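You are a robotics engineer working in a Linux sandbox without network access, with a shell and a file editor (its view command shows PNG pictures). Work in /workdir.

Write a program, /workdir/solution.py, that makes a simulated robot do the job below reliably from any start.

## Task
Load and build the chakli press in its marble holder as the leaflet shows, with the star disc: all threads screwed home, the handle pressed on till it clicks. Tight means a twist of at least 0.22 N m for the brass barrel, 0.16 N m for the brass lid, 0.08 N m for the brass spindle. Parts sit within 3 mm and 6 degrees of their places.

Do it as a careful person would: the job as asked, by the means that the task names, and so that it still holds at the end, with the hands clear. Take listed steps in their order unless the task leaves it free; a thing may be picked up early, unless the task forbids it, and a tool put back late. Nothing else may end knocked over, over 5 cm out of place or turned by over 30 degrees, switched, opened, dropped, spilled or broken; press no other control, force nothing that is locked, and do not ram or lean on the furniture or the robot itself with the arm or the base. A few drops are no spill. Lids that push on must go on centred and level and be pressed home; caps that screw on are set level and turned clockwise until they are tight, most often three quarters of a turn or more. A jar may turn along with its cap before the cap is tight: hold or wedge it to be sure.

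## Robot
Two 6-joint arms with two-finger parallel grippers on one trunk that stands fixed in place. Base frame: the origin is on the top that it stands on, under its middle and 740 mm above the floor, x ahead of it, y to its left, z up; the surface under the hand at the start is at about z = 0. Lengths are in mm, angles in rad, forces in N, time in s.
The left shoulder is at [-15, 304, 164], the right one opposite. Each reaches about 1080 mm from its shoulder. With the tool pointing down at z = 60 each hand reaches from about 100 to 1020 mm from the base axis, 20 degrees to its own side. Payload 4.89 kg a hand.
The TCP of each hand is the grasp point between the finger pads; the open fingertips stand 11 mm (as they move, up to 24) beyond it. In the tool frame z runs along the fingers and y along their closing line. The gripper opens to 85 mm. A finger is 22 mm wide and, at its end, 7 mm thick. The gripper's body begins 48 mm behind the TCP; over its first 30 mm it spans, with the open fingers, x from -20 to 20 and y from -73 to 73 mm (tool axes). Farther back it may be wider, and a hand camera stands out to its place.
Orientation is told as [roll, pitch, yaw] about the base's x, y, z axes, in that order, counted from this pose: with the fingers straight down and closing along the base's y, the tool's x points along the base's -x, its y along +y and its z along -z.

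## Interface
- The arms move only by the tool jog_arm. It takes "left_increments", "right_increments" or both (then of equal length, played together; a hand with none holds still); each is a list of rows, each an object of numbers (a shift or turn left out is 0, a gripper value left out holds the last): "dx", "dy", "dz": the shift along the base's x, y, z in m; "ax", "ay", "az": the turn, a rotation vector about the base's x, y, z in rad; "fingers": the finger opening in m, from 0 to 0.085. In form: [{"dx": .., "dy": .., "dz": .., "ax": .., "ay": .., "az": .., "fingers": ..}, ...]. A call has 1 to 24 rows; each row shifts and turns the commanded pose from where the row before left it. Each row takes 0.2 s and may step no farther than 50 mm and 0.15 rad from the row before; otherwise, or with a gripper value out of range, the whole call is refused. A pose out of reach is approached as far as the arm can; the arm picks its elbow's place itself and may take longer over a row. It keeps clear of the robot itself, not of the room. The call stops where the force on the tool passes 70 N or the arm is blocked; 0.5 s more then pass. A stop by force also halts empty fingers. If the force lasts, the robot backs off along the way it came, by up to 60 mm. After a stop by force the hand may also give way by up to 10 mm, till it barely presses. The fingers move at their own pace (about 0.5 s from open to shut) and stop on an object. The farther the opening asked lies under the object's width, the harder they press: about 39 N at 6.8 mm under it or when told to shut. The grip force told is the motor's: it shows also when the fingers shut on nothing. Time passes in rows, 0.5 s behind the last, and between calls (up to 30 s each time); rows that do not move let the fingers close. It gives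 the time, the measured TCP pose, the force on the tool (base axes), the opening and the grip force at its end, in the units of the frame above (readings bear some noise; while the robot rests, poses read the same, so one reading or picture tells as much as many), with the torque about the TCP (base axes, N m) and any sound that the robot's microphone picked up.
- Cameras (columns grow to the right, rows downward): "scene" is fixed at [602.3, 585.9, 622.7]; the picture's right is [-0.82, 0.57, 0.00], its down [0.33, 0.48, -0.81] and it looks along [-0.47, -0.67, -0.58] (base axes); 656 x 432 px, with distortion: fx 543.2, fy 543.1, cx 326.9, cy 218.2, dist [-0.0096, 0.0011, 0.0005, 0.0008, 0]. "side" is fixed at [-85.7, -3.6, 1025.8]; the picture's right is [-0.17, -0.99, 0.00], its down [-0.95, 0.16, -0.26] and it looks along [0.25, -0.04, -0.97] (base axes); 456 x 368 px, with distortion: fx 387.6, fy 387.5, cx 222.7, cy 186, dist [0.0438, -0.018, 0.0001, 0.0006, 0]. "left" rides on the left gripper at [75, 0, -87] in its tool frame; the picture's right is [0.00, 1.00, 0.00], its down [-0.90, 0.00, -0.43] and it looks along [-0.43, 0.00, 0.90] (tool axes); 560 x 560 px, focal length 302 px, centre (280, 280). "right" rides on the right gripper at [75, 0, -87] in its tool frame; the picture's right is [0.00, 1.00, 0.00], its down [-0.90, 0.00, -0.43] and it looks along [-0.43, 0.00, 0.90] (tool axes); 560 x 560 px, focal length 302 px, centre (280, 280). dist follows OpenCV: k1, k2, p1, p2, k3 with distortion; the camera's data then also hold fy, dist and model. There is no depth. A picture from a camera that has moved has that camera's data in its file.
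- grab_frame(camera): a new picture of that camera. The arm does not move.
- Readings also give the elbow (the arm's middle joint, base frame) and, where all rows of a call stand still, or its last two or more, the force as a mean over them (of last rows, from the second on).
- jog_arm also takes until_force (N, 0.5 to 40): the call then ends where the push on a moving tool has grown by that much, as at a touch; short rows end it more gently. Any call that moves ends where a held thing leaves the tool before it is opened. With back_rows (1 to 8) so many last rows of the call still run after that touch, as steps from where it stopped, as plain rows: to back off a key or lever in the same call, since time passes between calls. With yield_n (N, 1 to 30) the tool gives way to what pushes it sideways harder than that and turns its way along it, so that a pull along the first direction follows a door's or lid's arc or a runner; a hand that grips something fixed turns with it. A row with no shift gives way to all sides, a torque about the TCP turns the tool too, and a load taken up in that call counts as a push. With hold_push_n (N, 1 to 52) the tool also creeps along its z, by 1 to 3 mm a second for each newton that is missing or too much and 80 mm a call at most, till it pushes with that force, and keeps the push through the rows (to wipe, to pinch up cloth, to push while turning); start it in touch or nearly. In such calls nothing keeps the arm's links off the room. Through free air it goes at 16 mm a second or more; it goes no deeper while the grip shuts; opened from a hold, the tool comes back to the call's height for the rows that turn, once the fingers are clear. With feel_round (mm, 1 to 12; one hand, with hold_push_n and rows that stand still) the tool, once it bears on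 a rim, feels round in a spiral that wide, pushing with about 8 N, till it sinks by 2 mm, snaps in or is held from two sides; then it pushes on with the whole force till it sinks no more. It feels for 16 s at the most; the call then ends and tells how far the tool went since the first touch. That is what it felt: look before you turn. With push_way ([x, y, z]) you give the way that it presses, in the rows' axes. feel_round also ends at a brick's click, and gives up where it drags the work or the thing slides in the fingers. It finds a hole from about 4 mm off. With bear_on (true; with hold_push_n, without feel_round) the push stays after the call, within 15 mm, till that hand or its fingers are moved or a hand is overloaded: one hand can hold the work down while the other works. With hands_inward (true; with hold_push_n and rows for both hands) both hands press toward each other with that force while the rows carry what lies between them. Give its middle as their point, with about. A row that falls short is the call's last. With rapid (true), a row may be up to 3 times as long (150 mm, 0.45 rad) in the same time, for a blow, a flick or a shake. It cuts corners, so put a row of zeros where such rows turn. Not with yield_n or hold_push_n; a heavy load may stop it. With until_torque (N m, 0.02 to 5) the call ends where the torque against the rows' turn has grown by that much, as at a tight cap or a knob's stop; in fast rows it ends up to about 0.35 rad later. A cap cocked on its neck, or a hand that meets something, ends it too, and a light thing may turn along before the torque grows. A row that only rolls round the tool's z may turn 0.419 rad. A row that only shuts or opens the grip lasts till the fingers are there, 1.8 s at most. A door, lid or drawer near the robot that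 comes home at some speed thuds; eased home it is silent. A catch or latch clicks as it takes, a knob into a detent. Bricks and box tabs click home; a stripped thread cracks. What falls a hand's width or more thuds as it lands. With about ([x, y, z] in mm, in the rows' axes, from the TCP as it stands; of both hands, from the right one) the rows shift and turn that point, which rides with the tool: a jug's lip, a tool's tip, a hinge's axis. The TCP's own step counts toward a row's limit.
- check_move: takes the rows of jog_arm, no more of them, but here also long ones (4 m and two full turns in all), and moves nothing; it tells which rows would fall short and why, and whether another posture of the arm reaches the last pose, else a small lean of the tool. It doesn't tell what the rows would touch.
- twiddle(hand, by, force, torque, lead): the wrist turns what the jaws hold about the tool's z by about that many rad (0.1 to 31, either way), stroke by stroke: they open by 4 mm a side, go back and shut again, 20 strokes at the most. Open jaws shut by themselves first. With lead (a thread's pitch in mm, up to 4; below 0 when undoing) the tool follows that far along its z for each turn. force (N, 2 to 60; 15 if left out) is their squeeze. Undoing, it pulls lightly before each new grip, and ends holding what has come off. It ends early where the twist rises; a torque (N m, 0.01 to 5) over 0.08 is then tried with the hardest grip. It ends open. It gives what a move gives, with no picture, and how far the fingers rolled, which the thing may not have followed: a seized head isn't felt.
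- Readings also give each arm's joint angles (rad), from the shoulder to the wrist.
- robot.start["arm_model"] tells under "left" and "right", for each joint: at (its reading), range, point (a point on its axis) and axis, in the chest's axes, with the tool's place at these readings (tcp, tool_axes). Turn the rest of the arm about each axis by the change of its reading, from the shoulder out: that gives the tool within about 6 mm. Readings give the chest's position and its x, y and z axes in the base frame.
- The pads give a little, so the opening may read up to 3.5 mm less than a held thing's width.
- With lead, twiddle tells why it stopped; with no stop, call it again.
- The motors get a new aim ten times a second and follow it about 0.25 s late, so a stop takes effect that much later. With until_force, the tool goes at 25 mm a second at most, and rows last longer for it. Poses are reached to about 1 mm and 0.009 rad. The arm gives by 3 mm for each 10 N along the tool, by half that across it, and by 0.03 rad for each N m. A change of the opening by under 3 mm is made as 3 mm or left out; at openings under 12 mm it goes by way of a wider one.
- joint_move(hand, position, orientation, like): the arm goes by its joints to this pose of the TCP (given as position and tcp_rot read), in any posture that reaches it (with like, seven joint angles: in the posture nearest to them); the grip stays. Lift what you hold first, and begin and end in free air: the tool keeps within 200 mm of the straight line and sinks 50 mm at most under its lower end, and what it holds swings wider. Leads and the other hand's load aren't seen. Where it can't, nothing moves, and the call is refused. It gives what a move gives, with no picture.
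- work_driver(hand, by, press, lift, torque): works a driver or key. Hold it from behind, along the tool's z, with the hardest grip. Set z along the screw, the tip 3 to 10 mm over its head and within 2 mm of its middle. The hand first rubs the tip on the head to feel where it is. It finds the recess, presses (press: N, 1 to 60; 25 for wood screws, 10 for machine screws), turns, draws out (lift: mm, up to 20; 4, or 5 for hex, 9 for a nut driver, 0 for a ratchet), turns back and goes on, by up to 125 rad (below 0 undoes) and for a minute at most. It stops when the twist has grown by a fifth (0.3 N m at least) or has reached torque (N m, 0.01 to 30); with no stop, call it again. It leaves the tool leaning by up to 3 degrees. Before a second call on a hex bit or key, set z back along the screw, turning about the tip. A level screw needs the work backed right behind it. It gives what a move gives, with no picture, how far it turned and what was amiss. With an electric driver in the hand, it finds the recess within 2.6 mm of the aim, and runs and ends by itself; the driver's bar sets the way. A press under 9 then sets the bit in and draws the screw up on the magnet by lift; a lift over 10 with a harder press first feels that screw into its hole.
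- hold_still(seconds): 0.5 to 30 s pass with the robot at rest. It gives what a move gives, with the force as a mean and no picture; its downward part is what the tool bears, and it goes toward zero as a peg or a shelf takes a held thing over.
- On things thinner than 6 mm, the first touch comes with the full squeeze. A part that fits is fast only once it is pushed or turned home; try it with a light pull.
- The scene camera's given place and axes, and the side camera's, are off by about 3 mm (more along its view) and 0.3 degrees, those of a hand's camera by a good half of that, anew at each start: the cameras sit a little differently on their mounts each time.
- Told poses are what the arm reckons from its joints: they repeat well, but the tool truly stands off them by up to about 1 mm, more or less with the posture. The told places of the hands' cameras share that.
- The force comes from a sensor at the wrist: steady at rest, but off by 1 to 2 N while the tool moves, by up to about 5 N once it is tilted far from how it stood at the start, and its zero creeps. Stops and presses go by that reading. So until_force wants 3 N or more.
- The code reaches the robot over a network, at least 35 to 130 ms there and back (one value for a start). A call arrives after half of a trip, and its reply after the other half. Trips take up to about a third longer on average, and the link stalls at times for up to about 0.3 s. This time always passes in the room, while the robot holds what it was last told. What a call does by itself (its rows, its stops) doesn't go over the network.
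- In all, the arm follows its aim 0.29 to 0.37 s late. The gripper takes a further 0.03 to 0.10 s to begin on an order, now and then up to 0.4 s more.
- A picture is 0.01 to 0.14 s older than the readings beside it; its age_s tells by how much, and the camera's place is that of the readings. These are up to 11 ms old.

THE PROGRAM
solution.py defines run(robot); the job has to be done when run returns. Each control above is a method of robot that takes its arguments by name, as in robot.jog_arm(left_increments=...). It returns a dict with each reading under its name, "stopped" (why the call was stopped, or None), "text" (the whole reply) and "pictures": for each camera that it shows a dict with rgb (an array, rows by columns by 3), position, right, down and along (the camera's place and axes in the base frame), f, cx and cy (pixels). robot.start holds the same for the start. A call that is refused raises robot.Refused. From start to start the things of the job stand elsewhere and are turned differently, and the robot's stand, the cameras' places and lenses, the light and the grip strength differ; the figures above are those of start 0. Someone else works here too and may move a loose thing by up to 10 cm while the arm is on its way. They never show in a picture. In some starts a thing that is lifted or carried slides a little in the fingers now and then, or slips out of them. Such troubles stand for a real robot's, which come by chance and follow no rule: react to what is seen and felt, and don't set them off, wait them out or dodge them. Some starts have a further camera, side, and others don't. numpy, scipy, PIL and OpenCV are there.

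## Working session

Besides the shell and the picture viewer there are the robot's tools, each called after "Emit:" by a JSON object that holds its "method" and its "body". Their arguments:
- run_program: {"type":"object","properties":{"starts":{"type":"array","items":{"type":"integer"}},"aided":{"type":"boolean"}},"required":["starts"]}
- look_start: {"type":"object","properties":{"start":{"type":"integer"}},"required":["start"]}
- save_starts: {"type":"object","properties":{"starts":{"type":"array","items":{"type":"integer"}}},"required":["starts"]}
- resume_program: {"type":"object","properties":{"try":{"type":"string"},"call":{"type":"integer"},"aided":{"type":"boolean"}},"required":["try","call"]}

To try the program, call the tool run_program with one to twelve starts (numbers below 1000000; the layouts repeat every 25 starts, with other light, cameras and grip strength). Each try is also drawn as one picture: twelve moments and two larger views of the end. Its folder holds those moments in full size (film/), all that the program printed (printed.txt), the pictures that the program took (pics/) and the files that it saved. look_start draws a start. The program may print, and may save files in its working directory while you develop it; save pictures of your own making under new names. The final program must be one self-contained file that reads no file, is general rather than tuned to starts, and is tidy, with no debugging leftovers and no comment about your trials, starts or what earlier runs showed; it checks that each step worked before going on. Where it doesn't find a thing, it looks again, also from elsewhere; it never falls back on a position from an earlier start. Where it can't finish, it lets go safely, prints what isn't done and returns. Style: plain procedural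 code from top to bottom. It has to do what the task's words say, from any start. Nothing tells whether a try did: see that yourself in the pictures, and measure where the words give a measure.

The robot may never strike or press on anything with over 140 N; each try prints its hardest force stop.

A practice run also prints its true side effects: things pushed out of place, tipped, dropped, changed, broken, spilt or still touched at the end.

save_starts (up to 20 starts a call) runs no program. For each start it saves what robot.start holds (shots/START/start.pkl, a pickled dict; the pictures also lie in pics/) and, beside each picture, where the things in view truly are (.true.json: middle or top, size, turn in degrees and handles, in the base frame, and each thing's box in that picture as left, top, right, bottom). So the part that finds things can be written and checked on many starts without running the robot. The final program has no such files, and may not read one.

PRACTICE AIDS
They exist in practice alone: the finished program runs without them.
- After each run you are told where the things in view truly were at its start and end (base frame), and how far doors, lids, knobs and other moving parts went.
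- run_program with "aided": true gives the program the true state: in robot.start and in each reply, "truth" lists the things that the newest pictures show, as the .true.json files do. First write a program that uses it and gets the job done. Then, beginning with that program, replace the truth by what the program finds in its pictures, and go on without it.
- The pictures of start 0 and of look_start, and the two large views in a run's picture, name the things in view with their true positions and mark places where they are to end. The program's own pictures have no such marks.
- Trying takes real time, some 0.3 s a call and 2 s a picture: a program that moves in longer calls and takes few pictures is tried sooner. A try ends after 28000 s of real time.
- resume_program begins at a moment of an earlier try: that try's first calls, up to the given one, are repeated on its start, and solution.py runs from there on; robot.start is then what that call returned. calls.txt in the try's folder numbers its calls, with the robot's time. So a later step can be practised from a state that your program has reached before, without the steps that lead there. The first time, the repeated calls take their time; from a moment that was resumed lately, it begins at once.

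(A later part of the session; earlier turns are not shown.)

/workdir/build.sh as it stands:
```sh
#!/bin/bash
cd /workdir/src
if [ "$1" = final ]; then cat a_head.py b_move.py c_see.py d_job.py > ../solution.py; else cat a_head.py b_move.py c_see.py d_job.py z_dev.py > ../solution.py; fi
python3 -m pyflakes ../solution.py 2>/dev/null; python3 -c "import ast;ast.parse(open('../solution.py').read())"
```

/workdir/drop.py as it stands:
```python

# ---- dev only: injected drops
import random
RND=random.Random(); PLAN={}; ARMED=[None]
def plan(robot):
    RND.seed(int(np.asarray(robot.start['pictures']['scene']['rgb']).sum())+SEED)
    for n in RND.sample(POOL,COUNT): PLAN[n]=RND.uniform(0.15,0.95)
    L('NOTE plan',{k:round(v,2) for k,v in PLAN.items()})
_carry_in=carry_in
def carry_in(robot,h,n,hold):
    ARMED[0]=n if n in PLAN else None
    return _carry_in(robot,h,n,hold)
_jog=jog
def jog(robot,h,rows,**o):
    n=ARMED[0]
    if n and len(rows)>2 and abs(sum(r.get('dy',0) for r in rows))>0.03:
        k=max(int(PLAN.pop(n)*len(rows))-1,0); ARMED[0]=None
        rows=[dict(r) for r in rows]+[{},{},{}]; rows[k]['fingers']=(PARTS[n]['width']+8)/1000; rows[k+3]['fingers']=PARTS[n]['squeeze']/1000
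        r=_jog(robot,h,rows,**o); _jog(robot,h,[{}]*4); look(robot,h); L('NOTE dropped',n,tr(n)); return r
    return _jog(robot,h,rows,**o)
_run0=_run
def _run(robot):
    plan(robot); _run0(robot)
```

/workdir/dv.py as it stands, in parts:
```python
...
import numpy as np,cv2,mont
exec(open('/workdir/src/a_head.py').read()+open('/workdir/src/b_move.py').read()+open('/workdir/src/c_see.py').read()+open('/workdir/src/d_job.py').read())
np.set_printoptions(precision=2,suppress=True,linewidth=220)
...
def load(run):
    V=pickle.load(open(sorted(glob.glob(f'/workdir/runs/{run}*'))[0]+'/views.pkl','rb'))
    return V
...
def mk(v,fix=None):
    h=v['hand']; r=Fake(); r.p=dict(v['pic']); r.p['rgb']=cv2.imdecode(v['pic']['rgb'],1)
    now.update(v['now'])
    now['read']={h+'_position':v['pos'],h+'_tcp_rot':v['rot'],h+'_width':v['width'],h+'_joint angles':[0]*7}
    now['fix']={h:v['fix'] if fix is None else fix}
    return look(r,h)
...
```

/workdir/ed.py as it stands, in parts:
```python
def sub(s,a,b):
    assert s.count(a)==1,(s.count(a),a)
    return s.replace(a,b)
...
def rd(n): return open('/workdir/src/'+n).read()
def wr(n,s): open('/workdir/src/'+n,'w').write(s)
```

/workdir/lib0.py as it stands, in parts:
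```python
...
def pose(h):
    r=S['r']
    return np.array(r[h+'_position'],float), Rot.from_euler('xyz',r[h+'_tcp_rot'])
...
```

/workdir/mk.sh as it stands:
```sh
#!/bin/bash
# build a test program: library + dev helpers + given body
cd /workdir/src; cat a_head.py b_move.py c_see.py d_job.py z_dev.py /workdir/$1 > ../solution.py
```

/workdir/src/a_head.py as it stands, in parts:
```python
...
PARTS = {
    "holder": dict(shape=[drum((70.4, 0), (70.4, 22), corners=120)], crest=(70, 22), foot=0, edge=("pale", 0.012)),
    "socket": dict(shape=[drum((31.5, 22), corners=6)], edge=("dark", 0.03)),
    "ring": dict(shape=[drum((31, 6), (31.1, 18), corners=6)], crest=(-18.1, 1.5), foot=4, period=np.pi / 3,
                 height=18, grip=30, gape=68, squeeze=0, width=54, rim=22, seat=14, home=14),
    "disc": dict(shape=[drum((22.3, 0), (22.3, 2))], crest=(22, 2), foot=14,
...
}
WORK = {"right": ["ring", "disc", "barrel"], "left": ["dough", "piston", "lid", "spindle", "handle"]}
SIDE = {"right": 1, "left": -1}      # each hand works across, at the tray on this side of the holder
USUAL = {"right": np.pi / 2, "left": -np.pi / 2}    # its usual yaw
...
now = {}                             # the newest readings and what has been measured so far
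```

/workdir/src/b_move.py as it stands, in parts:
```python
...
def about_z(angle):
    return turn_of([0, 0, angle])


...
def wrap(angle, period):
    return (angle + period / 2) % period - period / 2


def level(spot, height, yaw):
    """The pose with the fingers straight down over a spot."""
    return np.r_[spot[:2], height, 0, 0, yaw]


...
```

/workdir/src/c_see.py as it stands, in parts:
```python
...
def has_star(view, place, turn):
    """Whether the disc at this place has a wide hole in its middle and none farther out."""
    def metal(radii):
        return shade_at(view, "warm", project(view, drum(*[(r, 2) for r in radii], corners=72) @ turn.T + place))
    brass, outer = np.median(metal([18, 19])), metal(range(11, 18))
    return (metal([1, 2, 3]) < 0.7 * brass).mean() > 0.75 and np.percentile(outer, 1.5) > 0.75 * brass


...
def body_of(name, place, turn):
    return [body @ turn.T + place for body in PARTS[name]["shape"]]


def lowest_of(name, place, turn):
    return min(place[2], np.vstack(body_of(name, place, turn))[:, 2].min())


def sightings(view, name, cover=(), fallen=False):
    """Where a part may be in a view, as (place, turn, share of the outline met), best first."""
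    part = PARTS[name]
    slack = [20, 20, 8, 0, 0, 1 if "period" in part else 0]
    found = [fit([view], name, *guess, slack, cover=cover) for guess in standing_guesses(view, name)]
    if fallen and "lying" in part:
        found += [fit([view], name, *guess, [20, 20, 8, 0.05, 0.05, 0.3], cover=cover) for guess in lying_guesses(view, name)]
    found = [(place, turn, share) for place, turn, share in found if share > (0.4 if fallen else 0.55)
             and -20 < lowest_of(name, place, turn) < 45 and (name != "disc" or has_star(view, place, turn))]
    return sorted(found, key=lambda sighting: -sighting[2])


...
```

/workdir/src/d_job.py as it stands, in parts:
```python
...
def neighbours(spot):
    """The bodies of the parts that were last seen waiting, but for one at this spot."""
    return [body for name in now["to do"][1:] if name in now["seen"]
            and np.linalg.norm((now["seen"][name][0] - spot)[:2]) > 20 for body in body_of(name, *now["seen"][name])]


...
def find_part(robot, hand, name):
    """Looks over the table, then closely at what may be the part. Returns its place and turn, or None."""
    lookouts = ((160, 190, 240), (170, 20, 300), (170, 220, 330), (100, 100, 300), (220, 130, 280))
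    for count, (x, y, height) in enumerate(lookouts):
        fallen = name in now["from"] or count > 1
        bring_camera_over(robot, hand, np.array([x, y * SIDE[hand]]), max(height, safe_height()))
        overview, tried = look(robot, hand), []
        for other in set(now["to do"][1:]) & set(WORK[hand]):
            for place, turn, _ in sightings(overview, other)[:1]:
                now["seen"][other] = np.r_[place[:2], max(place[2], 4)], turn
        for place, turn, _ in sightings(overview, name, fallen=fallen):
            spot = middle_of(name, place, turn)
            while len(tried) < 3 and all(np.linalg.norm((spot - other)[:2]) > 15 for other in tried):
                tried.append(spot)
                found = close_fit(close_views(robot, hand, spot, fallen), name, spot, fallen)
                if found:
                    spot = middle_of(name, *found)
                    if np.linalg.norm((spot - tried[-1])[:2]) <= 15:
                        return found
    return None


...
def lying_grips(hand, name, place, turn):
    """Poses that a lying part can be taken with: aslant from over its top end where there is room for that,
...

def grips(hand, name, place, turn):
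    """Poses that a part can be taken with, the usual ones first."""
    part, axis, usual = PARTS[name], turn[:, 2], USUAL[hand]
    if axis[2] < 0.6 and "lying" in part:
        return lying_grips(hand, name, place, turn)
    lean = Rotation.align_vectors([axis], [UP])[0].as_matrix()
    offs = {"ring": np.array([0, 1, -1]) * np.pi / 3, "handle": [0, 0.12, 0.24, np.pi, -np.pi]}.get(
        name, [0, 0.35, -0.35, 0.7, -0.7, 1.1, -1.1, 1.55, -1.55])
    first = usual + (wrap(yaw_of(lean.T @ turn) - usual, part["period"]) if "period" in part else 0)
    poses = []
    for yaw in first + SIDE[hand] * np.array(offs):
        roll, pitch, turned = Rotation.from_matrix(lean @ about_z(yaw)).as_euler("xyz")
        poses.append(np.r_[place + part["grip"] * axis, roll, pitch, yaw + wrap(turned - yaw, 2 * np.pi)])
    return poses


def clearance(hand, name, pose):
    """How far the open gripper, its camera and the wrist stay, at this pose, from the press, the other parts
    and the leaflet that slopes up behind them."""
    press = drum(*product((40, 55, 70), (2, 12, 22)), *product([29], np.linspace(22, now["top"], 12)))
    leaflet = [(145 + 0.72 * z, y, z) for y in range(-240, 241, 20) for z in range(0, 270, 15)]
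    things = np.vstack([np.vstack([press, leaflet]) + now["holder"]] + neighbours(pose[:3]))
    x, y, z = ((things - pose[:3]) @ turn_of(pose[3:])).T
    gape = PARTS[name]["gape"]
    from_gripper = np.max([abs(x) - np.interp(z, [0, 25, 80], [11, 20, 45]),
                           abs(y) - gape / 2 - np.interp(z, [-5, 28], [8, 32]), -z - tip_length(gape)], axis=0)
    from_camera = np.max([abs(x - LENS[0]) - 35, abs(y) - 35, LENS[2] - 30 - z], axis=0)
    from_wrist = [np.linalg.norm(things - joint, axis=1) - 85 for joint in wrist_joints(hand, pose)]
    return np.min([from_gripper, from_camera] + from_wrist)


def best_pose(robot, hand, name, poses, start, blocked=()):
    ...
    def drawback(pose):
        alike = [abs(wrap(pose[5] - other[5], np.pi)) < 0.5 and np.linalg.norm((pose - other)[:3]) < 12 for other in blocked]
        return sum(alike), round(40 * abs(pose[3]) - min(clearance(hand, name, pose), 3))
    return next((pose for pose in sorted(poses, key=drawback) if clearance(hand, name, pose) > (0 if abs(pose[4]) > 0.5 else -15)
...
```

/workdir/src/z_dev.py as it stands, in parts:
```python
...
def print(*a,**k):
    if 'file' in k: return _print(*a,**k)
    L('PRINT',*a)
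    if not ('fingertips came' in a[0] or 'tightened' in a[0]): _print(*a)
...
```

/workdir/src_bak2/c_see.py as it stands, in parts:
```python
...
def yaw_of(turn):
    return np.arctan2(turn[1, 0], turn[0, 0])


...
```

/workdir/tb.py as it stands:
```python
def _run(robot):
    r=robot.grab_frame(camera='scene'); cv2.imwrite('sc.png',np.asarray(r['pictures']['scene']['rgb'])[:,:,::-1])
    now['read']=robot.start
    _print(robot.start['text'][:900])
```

View /workdir/v/m.png

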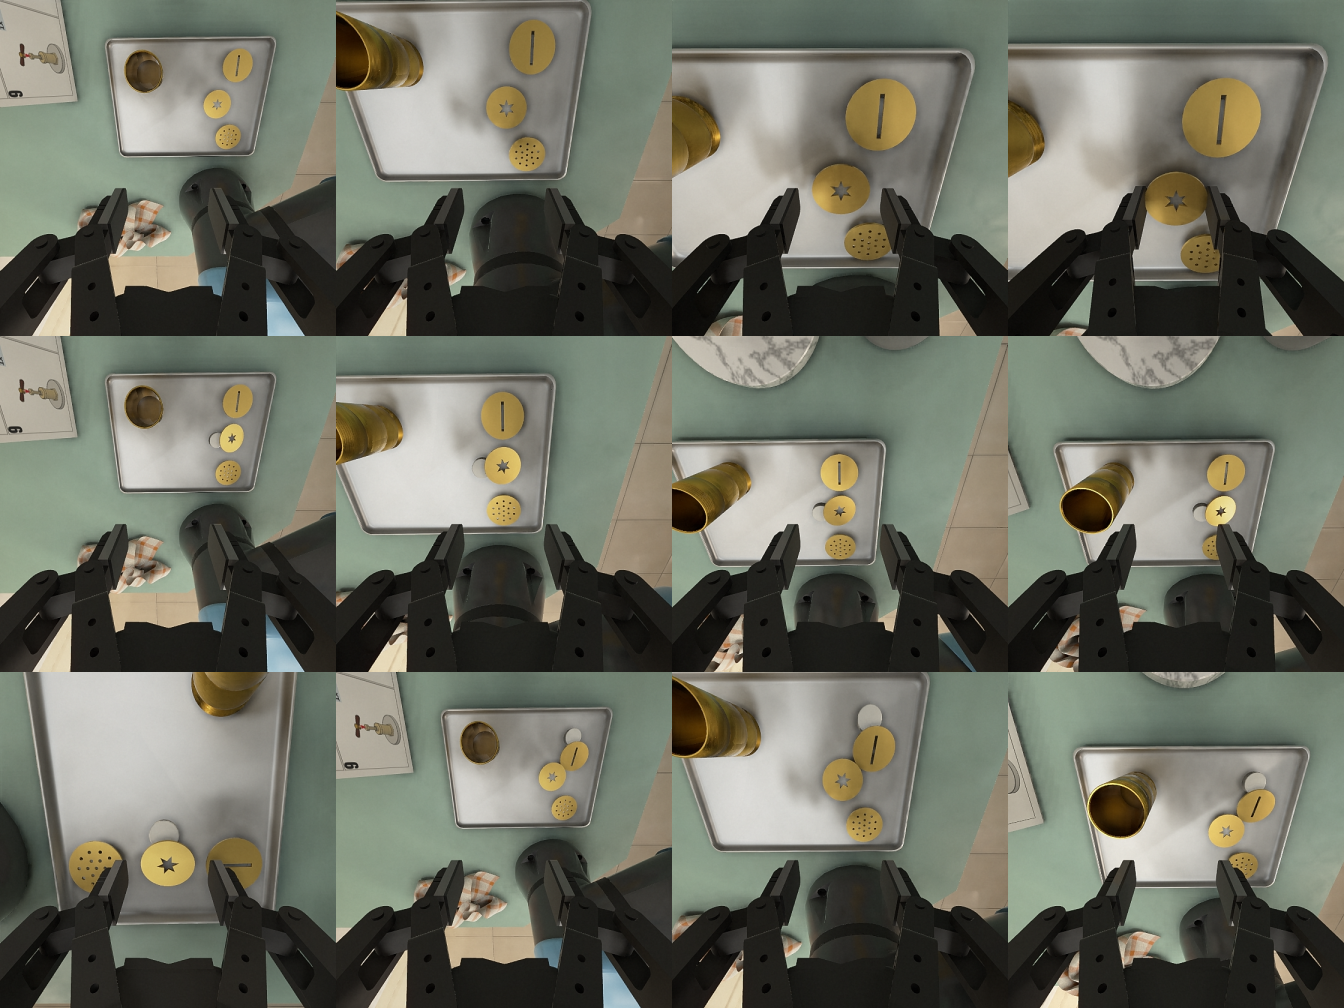

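```bash
cd /workdir && cp -r src src_bak4 && cat ed.py && cat > e6.py <<'EOF'
from ed import *
sub('a_head.py','''WORK = {"right"''','''PARTS["spare disc"] = PARTS["disc"]
WORK = {"right"''')
sub('c_see.py','''             and -20 < lowest_of(name, place, turn) < 45 and (name != "disc" or has_star(view, place, turn))]''',
'''             and -20 < lowest_of(name, place, turn) < 45
             and ("disc" not in name or has_star(view, place, turn) == (name == "disc"))]''')
sub('d_job.py','''    """The bodies of the parts that were last seen waiting, but for one at this spot."""
    return [body for name in now["to do"][1:] if name in now["seen"]
            and np.linalg.norm((now["seen"][name][0] - spot)[:2]) > 20 for body in body_of(name, *now["seen"][name])]
''','''    """The bodies of the spare discs and the waiting parts as they were last seen, but for one at this spot."""
    return [body for name in now["to do"][1:] + ["spare disc"] for place, turn in now["seen"].get(name, [])
            if np.linalg.norm((place - spot)[:2]) > 20 for body in body_of(name, place, turn)]


def note_neighbours(view, hand, name):
    """Notes where a view shows the things that share a tray with this part."""
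    for other in WORK[hand][WORK[hand].index(name) + 1:] + ["spare disc"] * (name == "disc"):
        found = sightings(view, other)[:4 if other == "spare disc" else 1]
        if found:
            now["seen"][other] = [(np.r_[place[:2], max(place[2], PARTS[other]["foot"])], turn) for place, turn, _ in found]
''')
sub('d_job.py','''        for other in set(now["to do"][1:]) & set(WORK[hand]):
            for place, turn, _ in sightings(overview, other)[:1]:
                now["seen"][other] = np.r_[place[:2], max(place[2], 4)], turn
''','''        note_neighbours(overview, hand, name)
''')
s=rd('d_job.py'); a=s.index('def grips('); b=s.index('def clearance(')
s=s[:a]+'''def grips(hand, name, place, turn):
    """Poses that a part can be taken with: the usual ones first, or if it is tilted those that close across the tilt."""
    part, axis, usual = PARTS[name], turn[:, 2], USUAL[hand]
    if axis[2] < 0.6 and "lying" in part:
        return lying_grips(hand, name, place, turn)
    offs = {"ring": np.array([0, 1, -1]) * np.pi / 3, "handle": [0, 0.12, 0.24, np.pi, -np.pi]}.get(
        name, [0, 0.35, -0.35, 0.7, -0.7, 1.1, -1.1, 1.55, -1.55])
    yaws = usual + (wrap(yaw_of(turn) - usual, part["period"]) if "period" in part else 0) + SIDE[hand] * np.array(offs)
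    dips = [round(part["width"] / 2 * abs(axis @ about_z(yaw)[:, 1])) for yaw in yaws]
    pads = place + (part["grip"] - 17) * axis
    return [level(pads, pads[2] + 17 - dips[k], yaws[k]) for k in np.argsort(dips, kind="stable")]


'''+s[b:]
wr('d_job.py',s)
sub('d_job.py','round(40 * abs(pose[3]) - min(clearance(hand, name, pose), 3))','-round(min(clearance(hand, name, pose), 3))')
EOF
python3 e6.py && ./build.sh && cat dv.py | head -60
```

```text
def sub(s,a,b):
    assert s.count(a)==1,(s.count(a),a)
    return s.replace(a,b)
def cut(s,a,b,new):
    i=s.index(a); j=s.index(b,i+1) if b else len(s)
    return s[:i]+new+s[j:]
def rd(n): return open('/workdir/src/'+n).read()
def wr(n,s): open('/workdir/src/'+n,'w').write(s)Traceback (most recent call last):
  File "/workdir/e6.py", line 2, in <module>
    sub('a_head.py','''WORK = {"right"''','''PARTS["spare disc"] = PARTS["disc"]
    ~~~^^^^^^^^^^^^^^^^^^^^^^^^^^^^^^^^^^^^^^^^^^^^^^^^^^^^^^^^^^^^^^^^^^^^^^^^^
    WORK = {"right"''')
    ^^^^^^^^^^^^^^^^^^^
  File "/workdir/ed.py", line 2, in sub
    assert s.count(a)==1,(s.count(a),a)
           ^^^^^^^^^^^^^
AssertionError: (0, 'WORK = {"right"')
```

```bash
cd /workdir && cat >> ed.py <<'EOF'

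def ed(n,a,b): wr(n,sub(rd(n),a,b))
EOF
sed -i 's/^sub(/ed(/' e6.py && python3 e6.py && ./build.sh && cat dv.py | head -60; diff -r src src_bak4 | head -70
```

```text
import pickle,glob,sys
import numpy as np,cv2,mont
exec(open('/workdir/src/a_head.py').read()+open('/workdir/src/b_move.py').read()+open('/workdir/src/c_see.py').read()+open('/workdir/src/d_job.py').read())
np.set_printoptions(precision=2,suppress=True,linewidth=220)
TN=dict(holder='marble holder',ring='brass ring',disc='star disc',barrel='brass barrel',dough='chilled dough log',piston='brass piston',lid='brass lid',spindle='brass spindle',handle='wooden handle')
def load(run):
    V=pickle.load(open(sorted(glob.glob(f'/workdir/runs/{run}*'))[0]+'/views.pkl','rb'))
    return V
class Fake:
    def grab_frame(s,camera): return {'pictures':{camera:s.p}}
def mk(v,fix=None):
    h=v['hand']; r=Fake(); r.p=dict(v['pic']); r.p['rgb']=cv2.imdecode(v['pic']['rgb'],1)
    now.update(v['now'])
    now['read']={h+'_position':v['pos'],h+'_tcp_rot':v['rot'],h+'_width':v['width'],h+'_joint angles':[0]*7}
    now['fix']={h:v['fix'] if fix is None else fix}
    return look(r,h)
def true_pose(v,n):
    t=v['truth'][TN[n]]; return np.r_[t['centre'][:2],t['foot_top_z'][0]],about_z(np.radians(t['yaw']))
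def crop(view,center,r=60,size=480,marks=(),shade=None):
    c=project(view,np.asarray(center,float)); k=size/(2*r)
    M=np.array([[k,0,size/2-k*c[0]],[0,k,size/2-k*c[1]]])
    im=np.ascontiguousarray(view['picture']['rgb'][:,:,::-1]) if shade is None else cv2.cvtColor(np.clip(view[shade]*300+50,0,255).astype('u1'),cv2.COLOR_GRAY2BGR)
    im=cv2.warpAffine(im,M,(size,size),flags=cv2.INTER_CUBIC)
    for pts,col in marks:
        for p in pts: cv2.circle(im,tuple(np.rint((M@np.r_[p,1])*16).astype(int)),16,col,-1,cv2.LINE_AA,4)
    return im
def show_fit(view,name,place,turn,r=60,size=480,shade=None):
    P,n,out,found=edges(view,name,place,turn,2); uv=project(view,P)
    return crop(view,place+turn@[0,0,PARTS[name].get('height',22)/2],r,size,[(uv[::2],(255,0,0)),((uv+n*out[:,None])[found][::2],(0,0,255))],shade)
diff -r src/a_head.py src_bak4/a_head.py
57d56
< PARTS["spare disc"] = PARTS["disc"]
diff -r src/c_see.py src_bak4/c_see.py
207,208c207
<              and -20 < lowest_of(name, place, turn) < 45
<              and ("disc" not in name or has_star(view, place, turn) == (name == "disc"))]
---
>              and -20 < lowest_of(name, place, turn) < 45 and (name != "disc" or has_star(view, place, turn))]
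diff -r src/d_job.py src_bak4/d_job.py
62,72c62,64
<     """The bodies of the spare discs and the waiting parts as they were last seen, but for one at this spot."""
<     return [body for name in now["to do"][1:] + ["spare disc"] for place, turn in now["seen"].get(name, [])
<             if np.linalg.norm((place - spot)[:2]) > 20 for body in body_of(name, place, turn)]
< 
< 
< def note_neighbours(view, hand, name):
<     """Notes where a view shows the things that share a tray with this part."""
<     for other in WORK[hand][WORK[hand].index(name) + 1:] + ["spare disc"] * (name == "disc"):
<         found = sightings(view, other)[:4 if other == "spare disc" else 1]
<         if found:
<             now["seen"][other] = [(np.r_[place[:2], max(place[2], PARTS[other]["foot"])], turn) for place, turn, _ in found]
---
>     """The bodies of the parts that were last seen waiting, but for one at this spot."""
>     return [body for name in now["to do"][1:] if name in now["seen"]
>             and np.linalg.norm((now["seen"][name][0] - spot)[:2]) > 20 for body in body_of(name, *now["seen"][name])]
121c113,115
<         note_neighbours(overview, hand, name)
---
>         for other in set(now["to do"][1:]) & set(WORK[hand]):
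>             for place, turn, _ in sightings(overview, other)[:1]:
>                 now["seen"][other] = np.r_[place[:2], max(place[2], 4)], turn
152c146
<     """Poses that a part can be taken with: the usual ones first, or if it is tilted those that close across the tilt."""
---
>     """Poses that a part can be taken with, the usual ones first."""
155a150
>     lean = Rotation.align_vectors([axis], [UP])[0].as_matrix()
158,161c153,158
<     yaws = usual + (wrap(yaw_of(turn) - usual, part["period"]) if "period" in part else 0) + SIDE[hand] * np.array(offs)
<     dips = [round(part["width"] / 2 * abs(axis @ about_z(yaw)[:, 1])) for yaw in yaws]
<     pads = place + (part["grip"] - 17) * axis
<     return [level(pads, pads[2] + 17 - dips[k], yaws[k]) for k in np.argsort(dips, kind="stable")]
---
>     first = usual + (wrap(yaw_of(lean.T @ turn) - usual, part["period"]) if "period" in part else 0)
>     poses = []
>     for yaw in first + SIDE[hand] * np.array(offs):
>         roll, pitch, turned = Rotation.from_matrix(lean @ about_z(yaw)).as_euler("xyz")
>         poses.append(np.r_[place + part["grip"] * axis, roll, pitch, yaw + wrap(turned - yaw, 2 * np.pi)])
>     return poses
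184c181
<         return sum(alike), -round(min(clearance(hand, name, pose), 3))
---
>         return sum(alike), round(40 * abs(pose[3]) - min(clearance(hand, name, pose), 3))
```

```bash
cd /workdir && cat > t11.py <<'EOF'
from dv import *
import time
for s in range(65,77):
    V=load(f'040_start{s}')
    v=[v for v in V if v['part']=='disc' and v['tag']=='find_part'][0]
    view=mk(v); t=time.time()
    f=sightings(view,'spare disc')
    print(s,[(p.round(0).tolist(),round(float(sh),2)) for p,_,sh in f],[v['truth'][n]['centre'] for n in ('ribbon disc','sev disc')],round(time.time()-t,2))
EOF
python3 t11.py | cut -c1-250
```

```text
65 [([113.0, 277.0, 19.0], 1.0), ([114.0, 169.0, 18.0], 1.0)] [[113.0, 169.0, 15.0], [111.0, 279.0, 15.0]] 0.11
66 [([48.0, 275.0, 18.0], 1.0), ([52.0, 166.0, 17.0], 1.0)] [[51.0, 165.0, 15.0], [47.0, 275.0, 15.0]] 0.11
67 [([103.0, 286.0, 19.0], 1.0), ([93.0, 178.0, 16.0], 1.0)] [[95.0, 178.0, 15.0], [104.0, 288.0, 15.0]] 0.11
68 [([114.0, 287.0, 18.0], 1.0), ([103.0, 179.0, 15.0], 1.0)] [[101.0, 180.0, 15.0], [112.0, 289.0, 15.0]] 0.14
69 [([109.0, 275.0, 18.0], 1.0), ([113.0, 166.0, 18.0], 1.0)] [[112.0, 168.0, 15.0], [108.0, 278.0, 15.0]] 0.11
70 [([91.0, 272.0, 19.0], 1.0), ([92.0, 164.0, 18.0], 1.0)] [[91.0, 165.0, 15.0], [91.0, 275.0, 15.0]] 0.11
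71 [([52.0, 278.0, 18.0], 1.0), ([59.0, 170.0, 18.0], 0.99)] [[59.0, 170.0, 15.0], [52.0, 279.0, 15.0]] 0.1
72 [([46.0, 279.0, 18.0], 1.0), ([46.0, 170.0, 19.0], 1.0)] [[46.0, 172.0, 15.0], [46.0, 282.0, 15.0]] 0.11
73 [([49.0, 281.0, 20.0], 1.0), ([48.0, 172.0, 17.0], 1.0)] [[46.0, 172.0, 15.0], [46.0, 282.0, 15.0]] 0.11
74 [([87.0, 286.0, 18.0], 1.0), ([86.0, 177.0, 17.0], 1.0)] [[86.0, 176.0, 15.0], [87.0, 286.0, 15.0]] 0.11
75 [([105.0, 282.0, 18.0], 1.0), ([105.0, 173.0, 17.0], 1.0)] [[105.0, 172.0, 15.0], [105.0, 282.0, 15.0]] 0.11
76 [([105.0, 279.0, 20.0], 1.0), ([109.0, 171.0, 18.0], 1.0)] [[111.0, 171.0, 15.0], [106.0, 281.0, 15.0]] 0.11
```

```bash
cd /workdir && (echo 'SEED=5; POOL=["ring","disc","piston","lid","handle"]; COUNT=4'; cat drop.py) > tb.py; ./mk.sh tb.py; cat rec.sh
```

```text
#!/bin/bash
# recovery story of a run: from each drop or loss to the next step
for d in /workdir/runs/$1; do echo "--- $(basename $d)"; awk '/NOTE dropped|left the tool/{on=1} /=====/{on=0} on' $d/log.txt | grep -E "dropped|left the tool|find_part|best_pose|take |put_back|FAILED|sink True|set_in|MOVED|PRESS|Stopped|start_thread False" | sed -E 's/ r\[[^]]*\]//; s/ F\[[^]]*\] T\[[^]]*\]//; s/the commanded.*//; s/array//g; s/ +/ /g; s/clear .*//; s/\.0([],])/\1/g; s/yaw [-0-9.]+ //' | cut -c1-${3:-150} | head -${2:-14}; done
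```

Emit:
{"method": "run_program", "body": {"starts": [89,90,91,92,93,94,95,96,97,98], "aided": true}}

```text
start 89: the program ran to its end; ended at 226 s after 210 calls; force stops 0; side effects: none; picture: runs/042_start89/film.png
truly, at the start (base frame, mm): marble holder middle [178.0, 9.0, 11.0], turned -89.0 degrees; brass ring middle [219.0, 265.0, 13.0], turned -86.0 degrees; star disc middle [113.0, 216.0, 15.0], turned -86.0 degrees; chilled dough log middle [236.0, -179.0, 32.0], turned -87.0 degrees; brass piston middle [159.0, -183.0, 16.0], turned -87.0 degrees; brass barrel middle [224.0, 178.0, 47.0], turned -86.0 degrees; brass lid middle [161.0, -273.0, 16.0], turned -87.0 degrees; brass spindle middle [241.0, -272.0, 45.0], turned -87.0 degrees; wooden handle middle [83.0, -235.0, 13.0], turned -87.0 degrees; press leaflet middle [462.0, 1.0, 133.0], turned -88.0 degrees; spindle tray middle [163.0, -231.0, 13.0], turned -87.0 degrees
truly, at the end (base frame, mm): marble holder middle [178.0, 9.0, 11.0], turned -89.0 degrees; brass ring middle [179.0, 8.0, 23.0], turned -88.0 degrees; star disc middle [123.0, 146.0, 10.0], turned -97.0 degrees; chilled dough log middle [236.0, -179.0, 32.0], turned -87.0 degrees; brass piston middle [159.0, -183.0, 16.0], turned -87.0 degrees; brass barrel middle [224.0, 178.0, 47.0], turned -86.0 degrees; brass lid middle [161.0, -273.0, 16.0], turned -87.0 degrees; brass spindle middle [241.0, -272.0, 45.0], turned -87.0 degrees; wooden handle middle [83.0, -235.0, 13.0], turned -87.0 degrees; ribbon disc middle [90.0, 160.0, 15.0], turned -86.0 degrees; disc tray middle [159.0, 219.0, 7.0], turned -86.0 degrees; sev disc middle [84.0, 269.0, 15.0], turned -86.0 degrees; press leaflet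 middle [462.0, 1.0, 133.0], turned -88.0 degrees; spindle tray middle [163.0, -231.0, 13.0], turned -87.0 degrees; napkin middle [315.0, 493.0, 20.0], its own corners [[324.0, 507.0, 1.0], [218.0, 437.0, 3.0], [215.0, 533.0, 8.0], [319.0, 468.0, 54.0]], 19% lying open
Stopped at the disc: it could not be found or gripped. Not done: disc, barrel, dough, piston, lid, spindle, handle.

start 90: the program ran to its end; ended at 1805 s after 1116 calls; force stops 0; side effects: none; picture: runs/042_start90/film.png
truly, at the start (base frame, mm): marble holder middle [183.0, 6.0, 11.0], turned -96.0 degrees; brass ring middle [245.0, 268.0, 13.0], turned -89.0 degrees; star disc middle [137.0, 224.0, 15.0], turned -89.0 degrees; chilled dough log middle [256.0, -171.0, 32.0], turned -91.0 degrees; brass piston middle [179.0, -170.0, 16.0], turned -91.0 degrees; brass barrel middle [246.0, 181.0, 47.0], turned -89.0 degrees; brass lid middle [175.0, -260.0, 16.0], turned -91.0 degrees; brass spindle middle [255.0, -264.0, 45.0], turned -91.0 degrees; wooden handle middle [100.0, -217.0, 13.0], turned -91.0 degrees; press leaflet middle [482.0, 23.0, 133.0], turned -92.0 degrees; spindle tray middle [180.0, -218.0, 13.0], turned -91.0 degrees
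truly, at the end (base frame, mm): marble holder middle [183.0, 6.0, 11.0], turned -96.0 degrees; brass ring middle [183.0, 5.0, 23.0], turned -96.0 degrees; star disc middle [184.0, 6.0, 18.0], turned -54.0 degrees; chilled dough log middle [183.0, 6.0, 47.0], turned -88.0 degrees; brass piston middle [183.0, 6.0, 87.0], turned -98.0 degrees; brass barrel middle [183.0, 5.0, 61.0], turned -94.0 degrees; brass lid middle [183.0, 5.0, 106.0], turned -91.0 degrees; brass spindle middle [183.0, 5.0, 145.0], turned -89.0 degrees; wooden handle middle [100.0, -218.0, 13.0], turned -90.0 degrees; spindle tray middle [180.0, -218.0, 13.0], turned -91.0 degrees
Stopped at the handle: it could not be set in its place. Not done: handle.

start 91: the program ran to its end; ended at 153 s after 140 calls; force stops 0; side effects: none; picture: runs/042_start91/film.png
truly, at the start (base frame, mm): marble holder middle [151.0, -13.0, 11.0], turned -72.0 degrees; brass ring middle [181.0, 266.0, 13.0], turned -88.0 degrees; star disc middle [74.0, 221.0, 15.0], turned -88.0 degrees; chilled dough log middle [209.0, -179.0, 32.0], turned -95.0 degrees; brass piston middle [133.0, -172.0, 16.0], turned -95.0 degrees; brass barrel middle [184.0, 179.0, 47.0], turned -88.0 degrees; brass lid middle [122.0, -262.0, 16.0], turned -95.0 degrees; brass spindle middle [202.0, -271.0, 45.0], turned -95.0 degrees; wooden handle middle [51.0, -214.0, 13.0], turned -95.0 degrees; press leaflet middle [433.0, 8.0, 133.0], turned -90.0 degrees; spindle tray middle [131.0, -220.0, 13.0], turned -95.0 degrees
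truly, at the end (base frame, mm): marble holder middle [151.0, -13.0, 11.0], turned -72.0 degrees; brass ring middle [180.0, 237.0, 13.0], turned -88.0 degrees; star disc middle [74.0, 221.0, 15.0], turned -88.0 degrees; chilled dough log middle [209.0, -179.0, 32.0], turned -95.0 degrees; brass piston middle [133.0, -172.0, 16.0], turned -95.0 degrees; brass barrel middle [184.0, 179.0, 47.0], turned -88.0 degrees; brass lid middle [122.0, -262.0, 16.0], turned -95.0 degrees; brass spindle middle [202.0, -271.0, 45.0], turned -95.0 degrees; wooden handle middle [51.0, -214.0, 13.0], turned -95.0 degrees; disc tray middle [121.0, 222.0, 7.0], turned -88.0 degrees; sev disc middle [47.0, 275.0, 15.0], turned -88.0 degrees; ribbon disc middle [51.0, 165.0, 15.0], turned -88.0 degrees; napkin middle [265.0, 493.0, 20.0], its own corners [[274.0, 507.0, 1.0], [168.0, 437.0, 3.0], [165.0, 533.0, 8.0], [269.0, 468.0, 54.0]], 19% lying open; press leaflet middle [433.0, 8.0, 133.0], turned -90.0 degrees
Stopped at the ring: it could not be found or gripped. Not done: ring, disc, barrel, dough, piston, lid, spindle, handle.

start 92: the program ran to its end; ended at 137 s after 111 calls; force stops 0; side effects: none; picture: runs/042_start92/film.png
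truly, at the start (base frame, mm): marble holder middle [169.0, 6.0, 11.0], turned -84.0 degrees; brass ring middle [237.0, 263.0, 13.0], turned -95.0 degrees; star disc middle [124.0, 231.0, 15.0], turned -95.0 degrees; chilled dough log middle [261.0, -200.0, 32.0], turned -96.0 degrees; brass piston middle [184.0, -192.0, 16.0], turned -96.0 degrees; brass barrel middle [229.0, 177.0, 47.0], turned -95.0 degrees; brass lid middle [171.0, -281.0, 16.0], turned -96.0 degrees; brass spindle middle [250.0, -293.0, 45.0], turned -96.0 degrees; wooden handle middle [101.0, -231.0, 13.0], turned -96.0 degrees; press leaflet middle [484.0, 4.0, 133.0], turned -87.0 degrees; spindle tray middle [181.0, -240.0, 13.0], turned -96.0 degrees
truly, at the end (base frame, mm): marble holder middle [169.0, 6.0, 11.0], turned -84.0 degrees; brass ring middle [168.0, 5.0, 23.0], turned 156.0 degrees; star disc middle [168.0, 6.0, 33.0], turned -95.0 degrees; chilled dough log middle [261.0, -200.0, 32.0], turned -96.0 degrees; brass piston middle [184.0, -192.0, 16.0], turned -96.0 degrees; brass barrel middle [230.0, 175.0, 47.0], turned -95.0 degrees; brass lid middle [171.0, -281.0, 16.0], turned -96.0 degrees; brass spindle middle [250.0, -293.0, 45.0], turned -96.0 degrees; wooden handle middle [101.0, -231.0, 13.0], turned -96.0 degrees; ribbon disc middle [95.0, 178.0, 15.0], turned -95.0 degrees; disc tray middle [171.0, 227.0, 7.0], turned -95.0 degrees; spindle tray middle [181.0, -240.0, 13.0], turned -96.0 degrees; press leaflet middle [484.0, 4.0, 133.0], turned -87.0 degrees; sev disc middle [104.0, 288.0, 15.0], turned -95.0 degrees
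Stopped at the disc: it is not at its height. Not done: disc, barrel, dough, piston, lid, spindle, handle.

start 93: the program ran to its end; ended at 218 s after 200 calls; force stops 0; side effects: none; picture: runs/042_start93/film.png
truly, at the start (base frame, mm): marble holder middle [182.0, -21.0, 11.0], turned -72.0 degrees; brass ring middle [244.0, 263.0, 13.0], turned -96.0 degrees; star disc middle [132.0, 232.0, 15.0], turned -96.0 degrees; chilled dough log middle [260.0, -189.0, 32.0], turned -88.0 degrees; brass piston middle [183.0, -192.0, 16.0], turned -88.0 degrees; brass barrel middle [236.0, 177.0, 47.0], turned -96.0 degrees; brass lid middle [183.0, -282.0, 16.0], turned -88.0 degrees; brass spindle middle [263.0, -282.0, 45.0], turned -88.0 degrees; wooden handle middle [107.0, -242.0, 13.0], turned -88.0 degrees; press leaflet middle [480.0, 0.0, 133.0], turned -86.0 degrees; spindle tray middle [187.0, -240.0, 13.0], turned -88.0 degrees
truly, at the end (base frame, mm): marble holder middle [182.0, -21.0, 11.0], turned -72.0 degrees; brass ring middle [182.0, -21.0, 23.0], turned -71.0 degrees; star disc middle [156.0, 187.0, 5.0], turned -99.0 degrees; chilled dough log middle [260.0, -189.0, 32.0], turned -88.0 degrees; brass piston middle [183.0, -192.0, 16.0], turned -88.0 degrees; brass barrel middle [238.0, 177.0, 47.0], turned -96.0 degrees; brass lid middle [183.0, -282.0, 16.0], turned -88.0 degrees; brass spindle middle [263.0, -282.0, 45.0], turned -88.0 degrees; wooden handle middle [107.0, -242.0, 13.0], turned -88.0 degrees; ribbon disc middle [113.0, 178.0, 14.0], turned -97.0 degrees; disc tray middle [180.0, 228.0, 7.0], turned -96.0 degrees; sev disc middle [114.0, 290.0, 15.0], turned -95.0 degrees; press leaflet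 middle [480.0, 0.0, 133.0], turned -86.0 degrees; napkin middle [315.0, 493.0, 20.0], its own corners [[324.0, 507.0, 1.0], [218.0, 437.0, 3.0], [215.0, 533.0, 8.0], [319.0, 468.0, 54.0]], 19% lying open
Stopped at the disc: it could not be found or gripped. Not done: disc, barrel, dough, piston, lid, spindle, handle.

start 94: the program ran to its end; ended at 877 s after 637 calls; force stops 0; side effects: none; picture: runs/042_start94/film.png
truly, at the start (base frame, mm): marble holder middle [200.0, -11.0, 11.0], turned -129.0 degrees; brass ring middle [242.0, 270.0, 13.0], turned -88.0 degrees; star disc middle [135.0, 224.0, 15.0], turned -88.0 degrees; chilled dough log middle [259.0, -188.0, 32.0], turned -94.0 degrees; brass piston middle [182.0, -183.0, 16.0], turned -94.0 degrees; brass barrel middle [246.0, 183.0, 47.0], turned -88.0 degrees; brass lid middle [174.0, -273.0, 16.0], turned -94.0 degrees; brass spindle middle [253.0, -281.0, 45.0], turned -94.0 degrees; wooden handle middle [101.0, -226.0, 13.0], turned -94.0 degrees; press leaflet middle [463.0, -4.0, 133.0], turned -91.0 degrees; spindle tray middle [181.0, -231.0, 13.0], turned -94.0 degrees; disc tray middle [182.0, 226.0, 7.0], turned -88.0 degrees
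truly, at the end (base frame, mm): marble holder middle [200.0, -11.0, 11.0], turned -129.0 degrees; brass ring middle [200.0, -11.0, 23.0], turned -71.0 degrees; star disc middle [200.0, -11.0, 18.0], turned -87.0 degrees; chilled dough log middle [201.0, -10.0, 47.0], turned -95.0 degrees; brass piston middle [200.0, -12.0, 87.0], turned -101.0 degrees; brass barrel middle [200.0, -11.0, 61.0], turned -99.0 degrees; brass lid middle [200.0, -11.0, 106.0], turned -97.0 degrees; brass spindle middle [200.0, -11.0, 145.0], turned -94.0 degrees; wooden handle middle [200.0, -11.0, 183.0], turned -68.0 degrees; press leaflet middle [463.0, -4.0, 133.0], turned -91.0 degrees; ribbon disc middle [112.0, 168.0, 15.0], turned -88.0 degrees; spindle tray middle [181.0, -231.0, 13.0], turned -94.0 degrees; disc tray middle [182.0, 226.0, 7.0], turned -88.0 degrees; sev disc middle [108.0, 278.0, 15.0], turned -88.0 degrees
The press is loaded and built.

start 95: the program ran to its end; ended at 879 s after 630 calls; force stops 0; side effects: none; picture: runs/042_start95/film.png
truly, at the start (base frame, mm): marble holder middle [172.0, 21.0, 11.0], turned -109.0 degrees; brass ring middle [225.0, 263.0, 13.0], turned -90.0 degrees; star disc middle [116.0, 220.0, 15.0], turned -90.0 degrees; chilled dough log middle [267.0, -184.0, 32.0], turned -89.0 degrees; brass piston middle [190.0, -185.0, 16.0], turned -89.0 degrees; brass barrel middle [225.0, 176.0, 47.0], turned -90.0 degrees; brass lid middle [188.0, -275.0, 16.0], turned -89.0 degrees; brass spindle middle [268.0, -277.0, 45.0], turned -89.0 degrees; wooden handle middle [112.0, -234.0, 13.0], turned -89.0 degrees; press leaflet middle [474.0, 1.0, 133.0], turned -84.0 degrees; spindle tray middle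 [192.0, -233.0, 13.0], turned -89.0 degrees
truly, at the end (base frame, mm): marble holder middle [172.0, 21.0, 11.0], turned -109.0 degrees; brass ring middle [173.0, 22.0, 23.0], turned 10.0 degrees; star disc middle [173.0, 22.0, 18.0], turned -91.0 degrees; chilled dough log middle [172.0, 21.0, 47.0], turned -89.0 degrees; brass piston middle [173.0, 21.0, 87.0], turned -87.0 degrees; brass barrel middle [173.0, 22.0, 61.0], turned -101.0 degrees; brass lid middle [173.0, 22.0, 106.0], turned -125.0 degrees; brass spindle middle [173.0, 22.0, 145.0], turned -88.0 degrees; wooden handle middle [173.0, 22.0, 183.0], turned -109.0 degrees; ribbon disc middle [91.0, 165.0, 15.0], turned -90.0 degrees; disc tray middle [163.0, 220.0, 7.0], turned -90.0 degrees; press leaflet middle [474.0, 1.0, 133.0], turned -84.0 degrees; sev disc middle [91.0, 275.0, 15.0], turned -90.0 degrees; spindle tray middle [192.0, -233.0, 13.0], turned -89.0 degrees
The press is loaded and built.

start 96: the program ran to its end; ended at 83 s after 63 calls; force stops 0; side effects: none; picture: runs/042_start96/film.png
truly, at the start (base frame, mm): marble holder middle [151.0, -4.0, 11.0], turned -112.0 degrees; brass ring middle [186.0, 275.0, 13.0], turned -87.0 degrees; star disc middle [80.0, 226.0, 15.0], turned -87.0 degrees; chilled dough log middle [218.0, -202.0, 32.0], turned -103.0 degrees; brass piston middle [143.0, -185.0, 16.0], turned -103.0 degrees; brass barrel middle [192.0, 188.0, 47.0], turned -87.0 degrees; brass lid middle [120.0, -272.0, 16.0], turned -103.0 degrees; brass spindle middle [197.0, -293.0, 45.0], turned -103.0 degrees; wooden handle middle [56.0, -214.0, 13.0], turned -103.0 degrees; press leaflet middle [420.0, 27.0, 133.0], turned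 -88.0 degrees; spindle tray middle [134.0, -232.0, 13.0], turned -103.0 degrees
truly, at the end (base frame, mm): marble holder middle [151.0, -4.0, 11.0], turned -112.0 degrees; brass ring middle [158.0, 221.0, 31.0], turned -153.0 degrees; star disc middle [80.0, 226.0, 15.0], turned -87.0 degrees; chilled dough log middle [218.0, -202.0, 32.0], turned -103.0 degrees; brass piston middle [143.0, -185.0, 16.0], turned -103.0 degrees; brass barrel middle [192.0, 188.0, 47.0], turned -87.0 degrees; brass lid middle [120.0, -272.0, 16.0], turned -103.0 degrees; brass spindle middle [197.0, -293.0, 45.0], turned -103.0 degrees; wooden handle middle [56.0, -214.0, 13.0], turned -103.0 degrees; disc tray middle [127.0, 229.0, 7.0], turned -87.0 degrees; ribbon disc middle [59.0, 170.0, 15.0], turned -87.0 degrees; sev disc middle [52.0, 279.0, 15.0], turned -87.0 degrees; press leaflet middle [420.0, 27.0, 133.0], turned -88.0 degrees; napkin middle [265.0, 493.0, 20.0], its own corners [[274.0, 507.0, 1.0], [168.0, 437.0, 3.0], [165.0, 533.0, 8.0], [269.0, 468.0, 54.0]], 19% lying open
Stopped at the ring: it could not be found or gripped. Not done: ring, disc, barrel, dough, piston, lid, spindle, handle.

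start 97: the program ran to its end; ended at 212 s after 186 calls; force stops 0; side effects: none; picture: runs/042_start97/film.png
truly, at the start (base frame, mm): marble holder middle [147.0, 28.0, 11.0], turned -107.0 degrees; brass ring middle [180.0, 269.0, 13.0], turned -90.0 degrees; star disc middle [71.0, 227.0, 15.0], turned -90.0 degrees; chilled dough log middle [218.0, -184.0, 32.0], turned -98.0 degrees; brass piston middle [142.0, -173.0, 16.0], turned -98.0 degrees; brass barrel middle [180.0, 182.0, 47.0], turned -90.0 degrees; brass lid middle [126.0, -261.0, 16.0], turned -98.0 degrees; brass spindle middle [204.0, -276.0, 45.0], turned -98.0 degrees; wooden handle middle [57.0, -209.0, 13.0], turned -98.0 degrees; press leaflet middle [424.0, -17.0, 133.0], turned -86.0 degrees; spindle tray middle [137.0, -220.0, 13.0], turned -98.0 degrees
truly, at the end (base frame, mm): marble holder middle [147.0, 28.0, 11.0], turned -107.0 degrees; brass ring middle [147.0, 27.0, 23.0], turned -106.0 degrees; star disc middle [93.0, 196.0, 5.0], turned -90.0 degrees; chilled dough log middle [218.0, -184.0, 32.0], turned -98.0 degrees; brass piston middle [142.0, -173.0, 16.0], turned -98.0 degrees; brass barrel middle [180.0, 184.0, 47.0], turned -90.0 degrees; brass lid middle [126.0, -261.0, 16.0], turned -98.0 degrees; brass spindle middle [204.0, -276.0, 45.0], turned -98.0 degrees; wooden handle middle [57.0, -209.0, 13.0], turned -98.0 degrees; ribbon disc middle [46.0, 173.0, 15.0], turned -90.0 degrees; disc tray middle [116.0, 229.0, 7.0], turned -90.0 degrees; sev disc middle [46.0, 284.0, 15.0], turned -90.0 degrees; napkin middle [265.0, 493.0, 20.0], its own corners [[274.0, 507.0, 1.0], [168.0, 437.0, 3.0], [165.0, 533.0, 8.0], [269.0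, 468.0, 54.0]], 19% lying open; press leaflet middle [424.0, -17.0, 133.0], turned -86.0 degrees
Stopped at the disc: it could not be found or gripped. Not done: disc, barrel, dough, piston, lid, spindle, handle.

start 98: the program ran to its end; ended at 922 s after 639 calls; force stops 0; side effects: press piston was dropped, not set down; press lid was dropped, not set down; press ring was dropped, not set down; picture: runs/042_start98/film.png
truly, at the start (base frame, mm): marble holder middle [152.0, 13.0, 11.0], turned -65.0 degrees; brass ring middle [180.0, 269.0, 13.0], turned -90.0 degrees; star disc middle [71.0, 227.0, 15.0], turned -90.0 degrees; chilled dough log middle [219.0, -185.0, 32.0], turned -90.0 degrees; brass piston middle [142.0, -185.0, 16.0], turned -90.0 degrees; brass barrel middle [180.0, 182.0, 47.0], turned -90.0 degrees; brass lid middle [139.0, -275.0, 16.0], turned -90.0 degrees; brass spindle middle [219.0, -278.0, 45.0], turned -90.0 degrees; wooden handle middle [64.0, -233.0, 13.0], turned -90.0 degrees; press leaflet middle [411.0, 2.0, 133.0], turned -88.0 degrees; spindle tray middle [144.0, -233.0, 13.0], turned -90.0 degrees; disc tray middle [118.0, 227.0, 7.0], turned -90.0 degrees
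truly, at the end (base frame, mm): marble holder middle [152.0, 13.0, 11.0], turned -66.0 degrees; brass ring middle [152.0, 13.0, 23.0], turned -68.0 degrees; star disc middle [153.0, 14.0, 18.0], turned -96.0 degrees; chilled dough log middle [151.0, 13.0, 47.0], turned -92.0 degrees; brass piston middle [151.0, 13.0, 87.0], turned -80.0 degrees; brass barrel middle [152.0, 13.0, 61.0], turned -99.0 degrees; brass lid middle [152.0, 13.0, 106.0], turned -52.0 degrees; brass spindle middle [152.0, 13.0, 145.0], turned -80.0 degrees; wooden handle middle [152.0, 13.0, 183.0], turned 115.0 degrees; press leaflet middle [411.0, 2.0, 133.0], turned -88.0 degrees; ribbon disc middle [46.0, 172.0, 15.0], turned -90.0 degrees; disc tray middle [118.0, 227.0, 7.0], turned -90.0 degrees; spindle tray middle [153.0, -234.0, 13.0], turned -90.0 degrees; sev disc middle [46.0, 282.0, 15.0], turned -90.0 degrees
The press is loaded and built.
```

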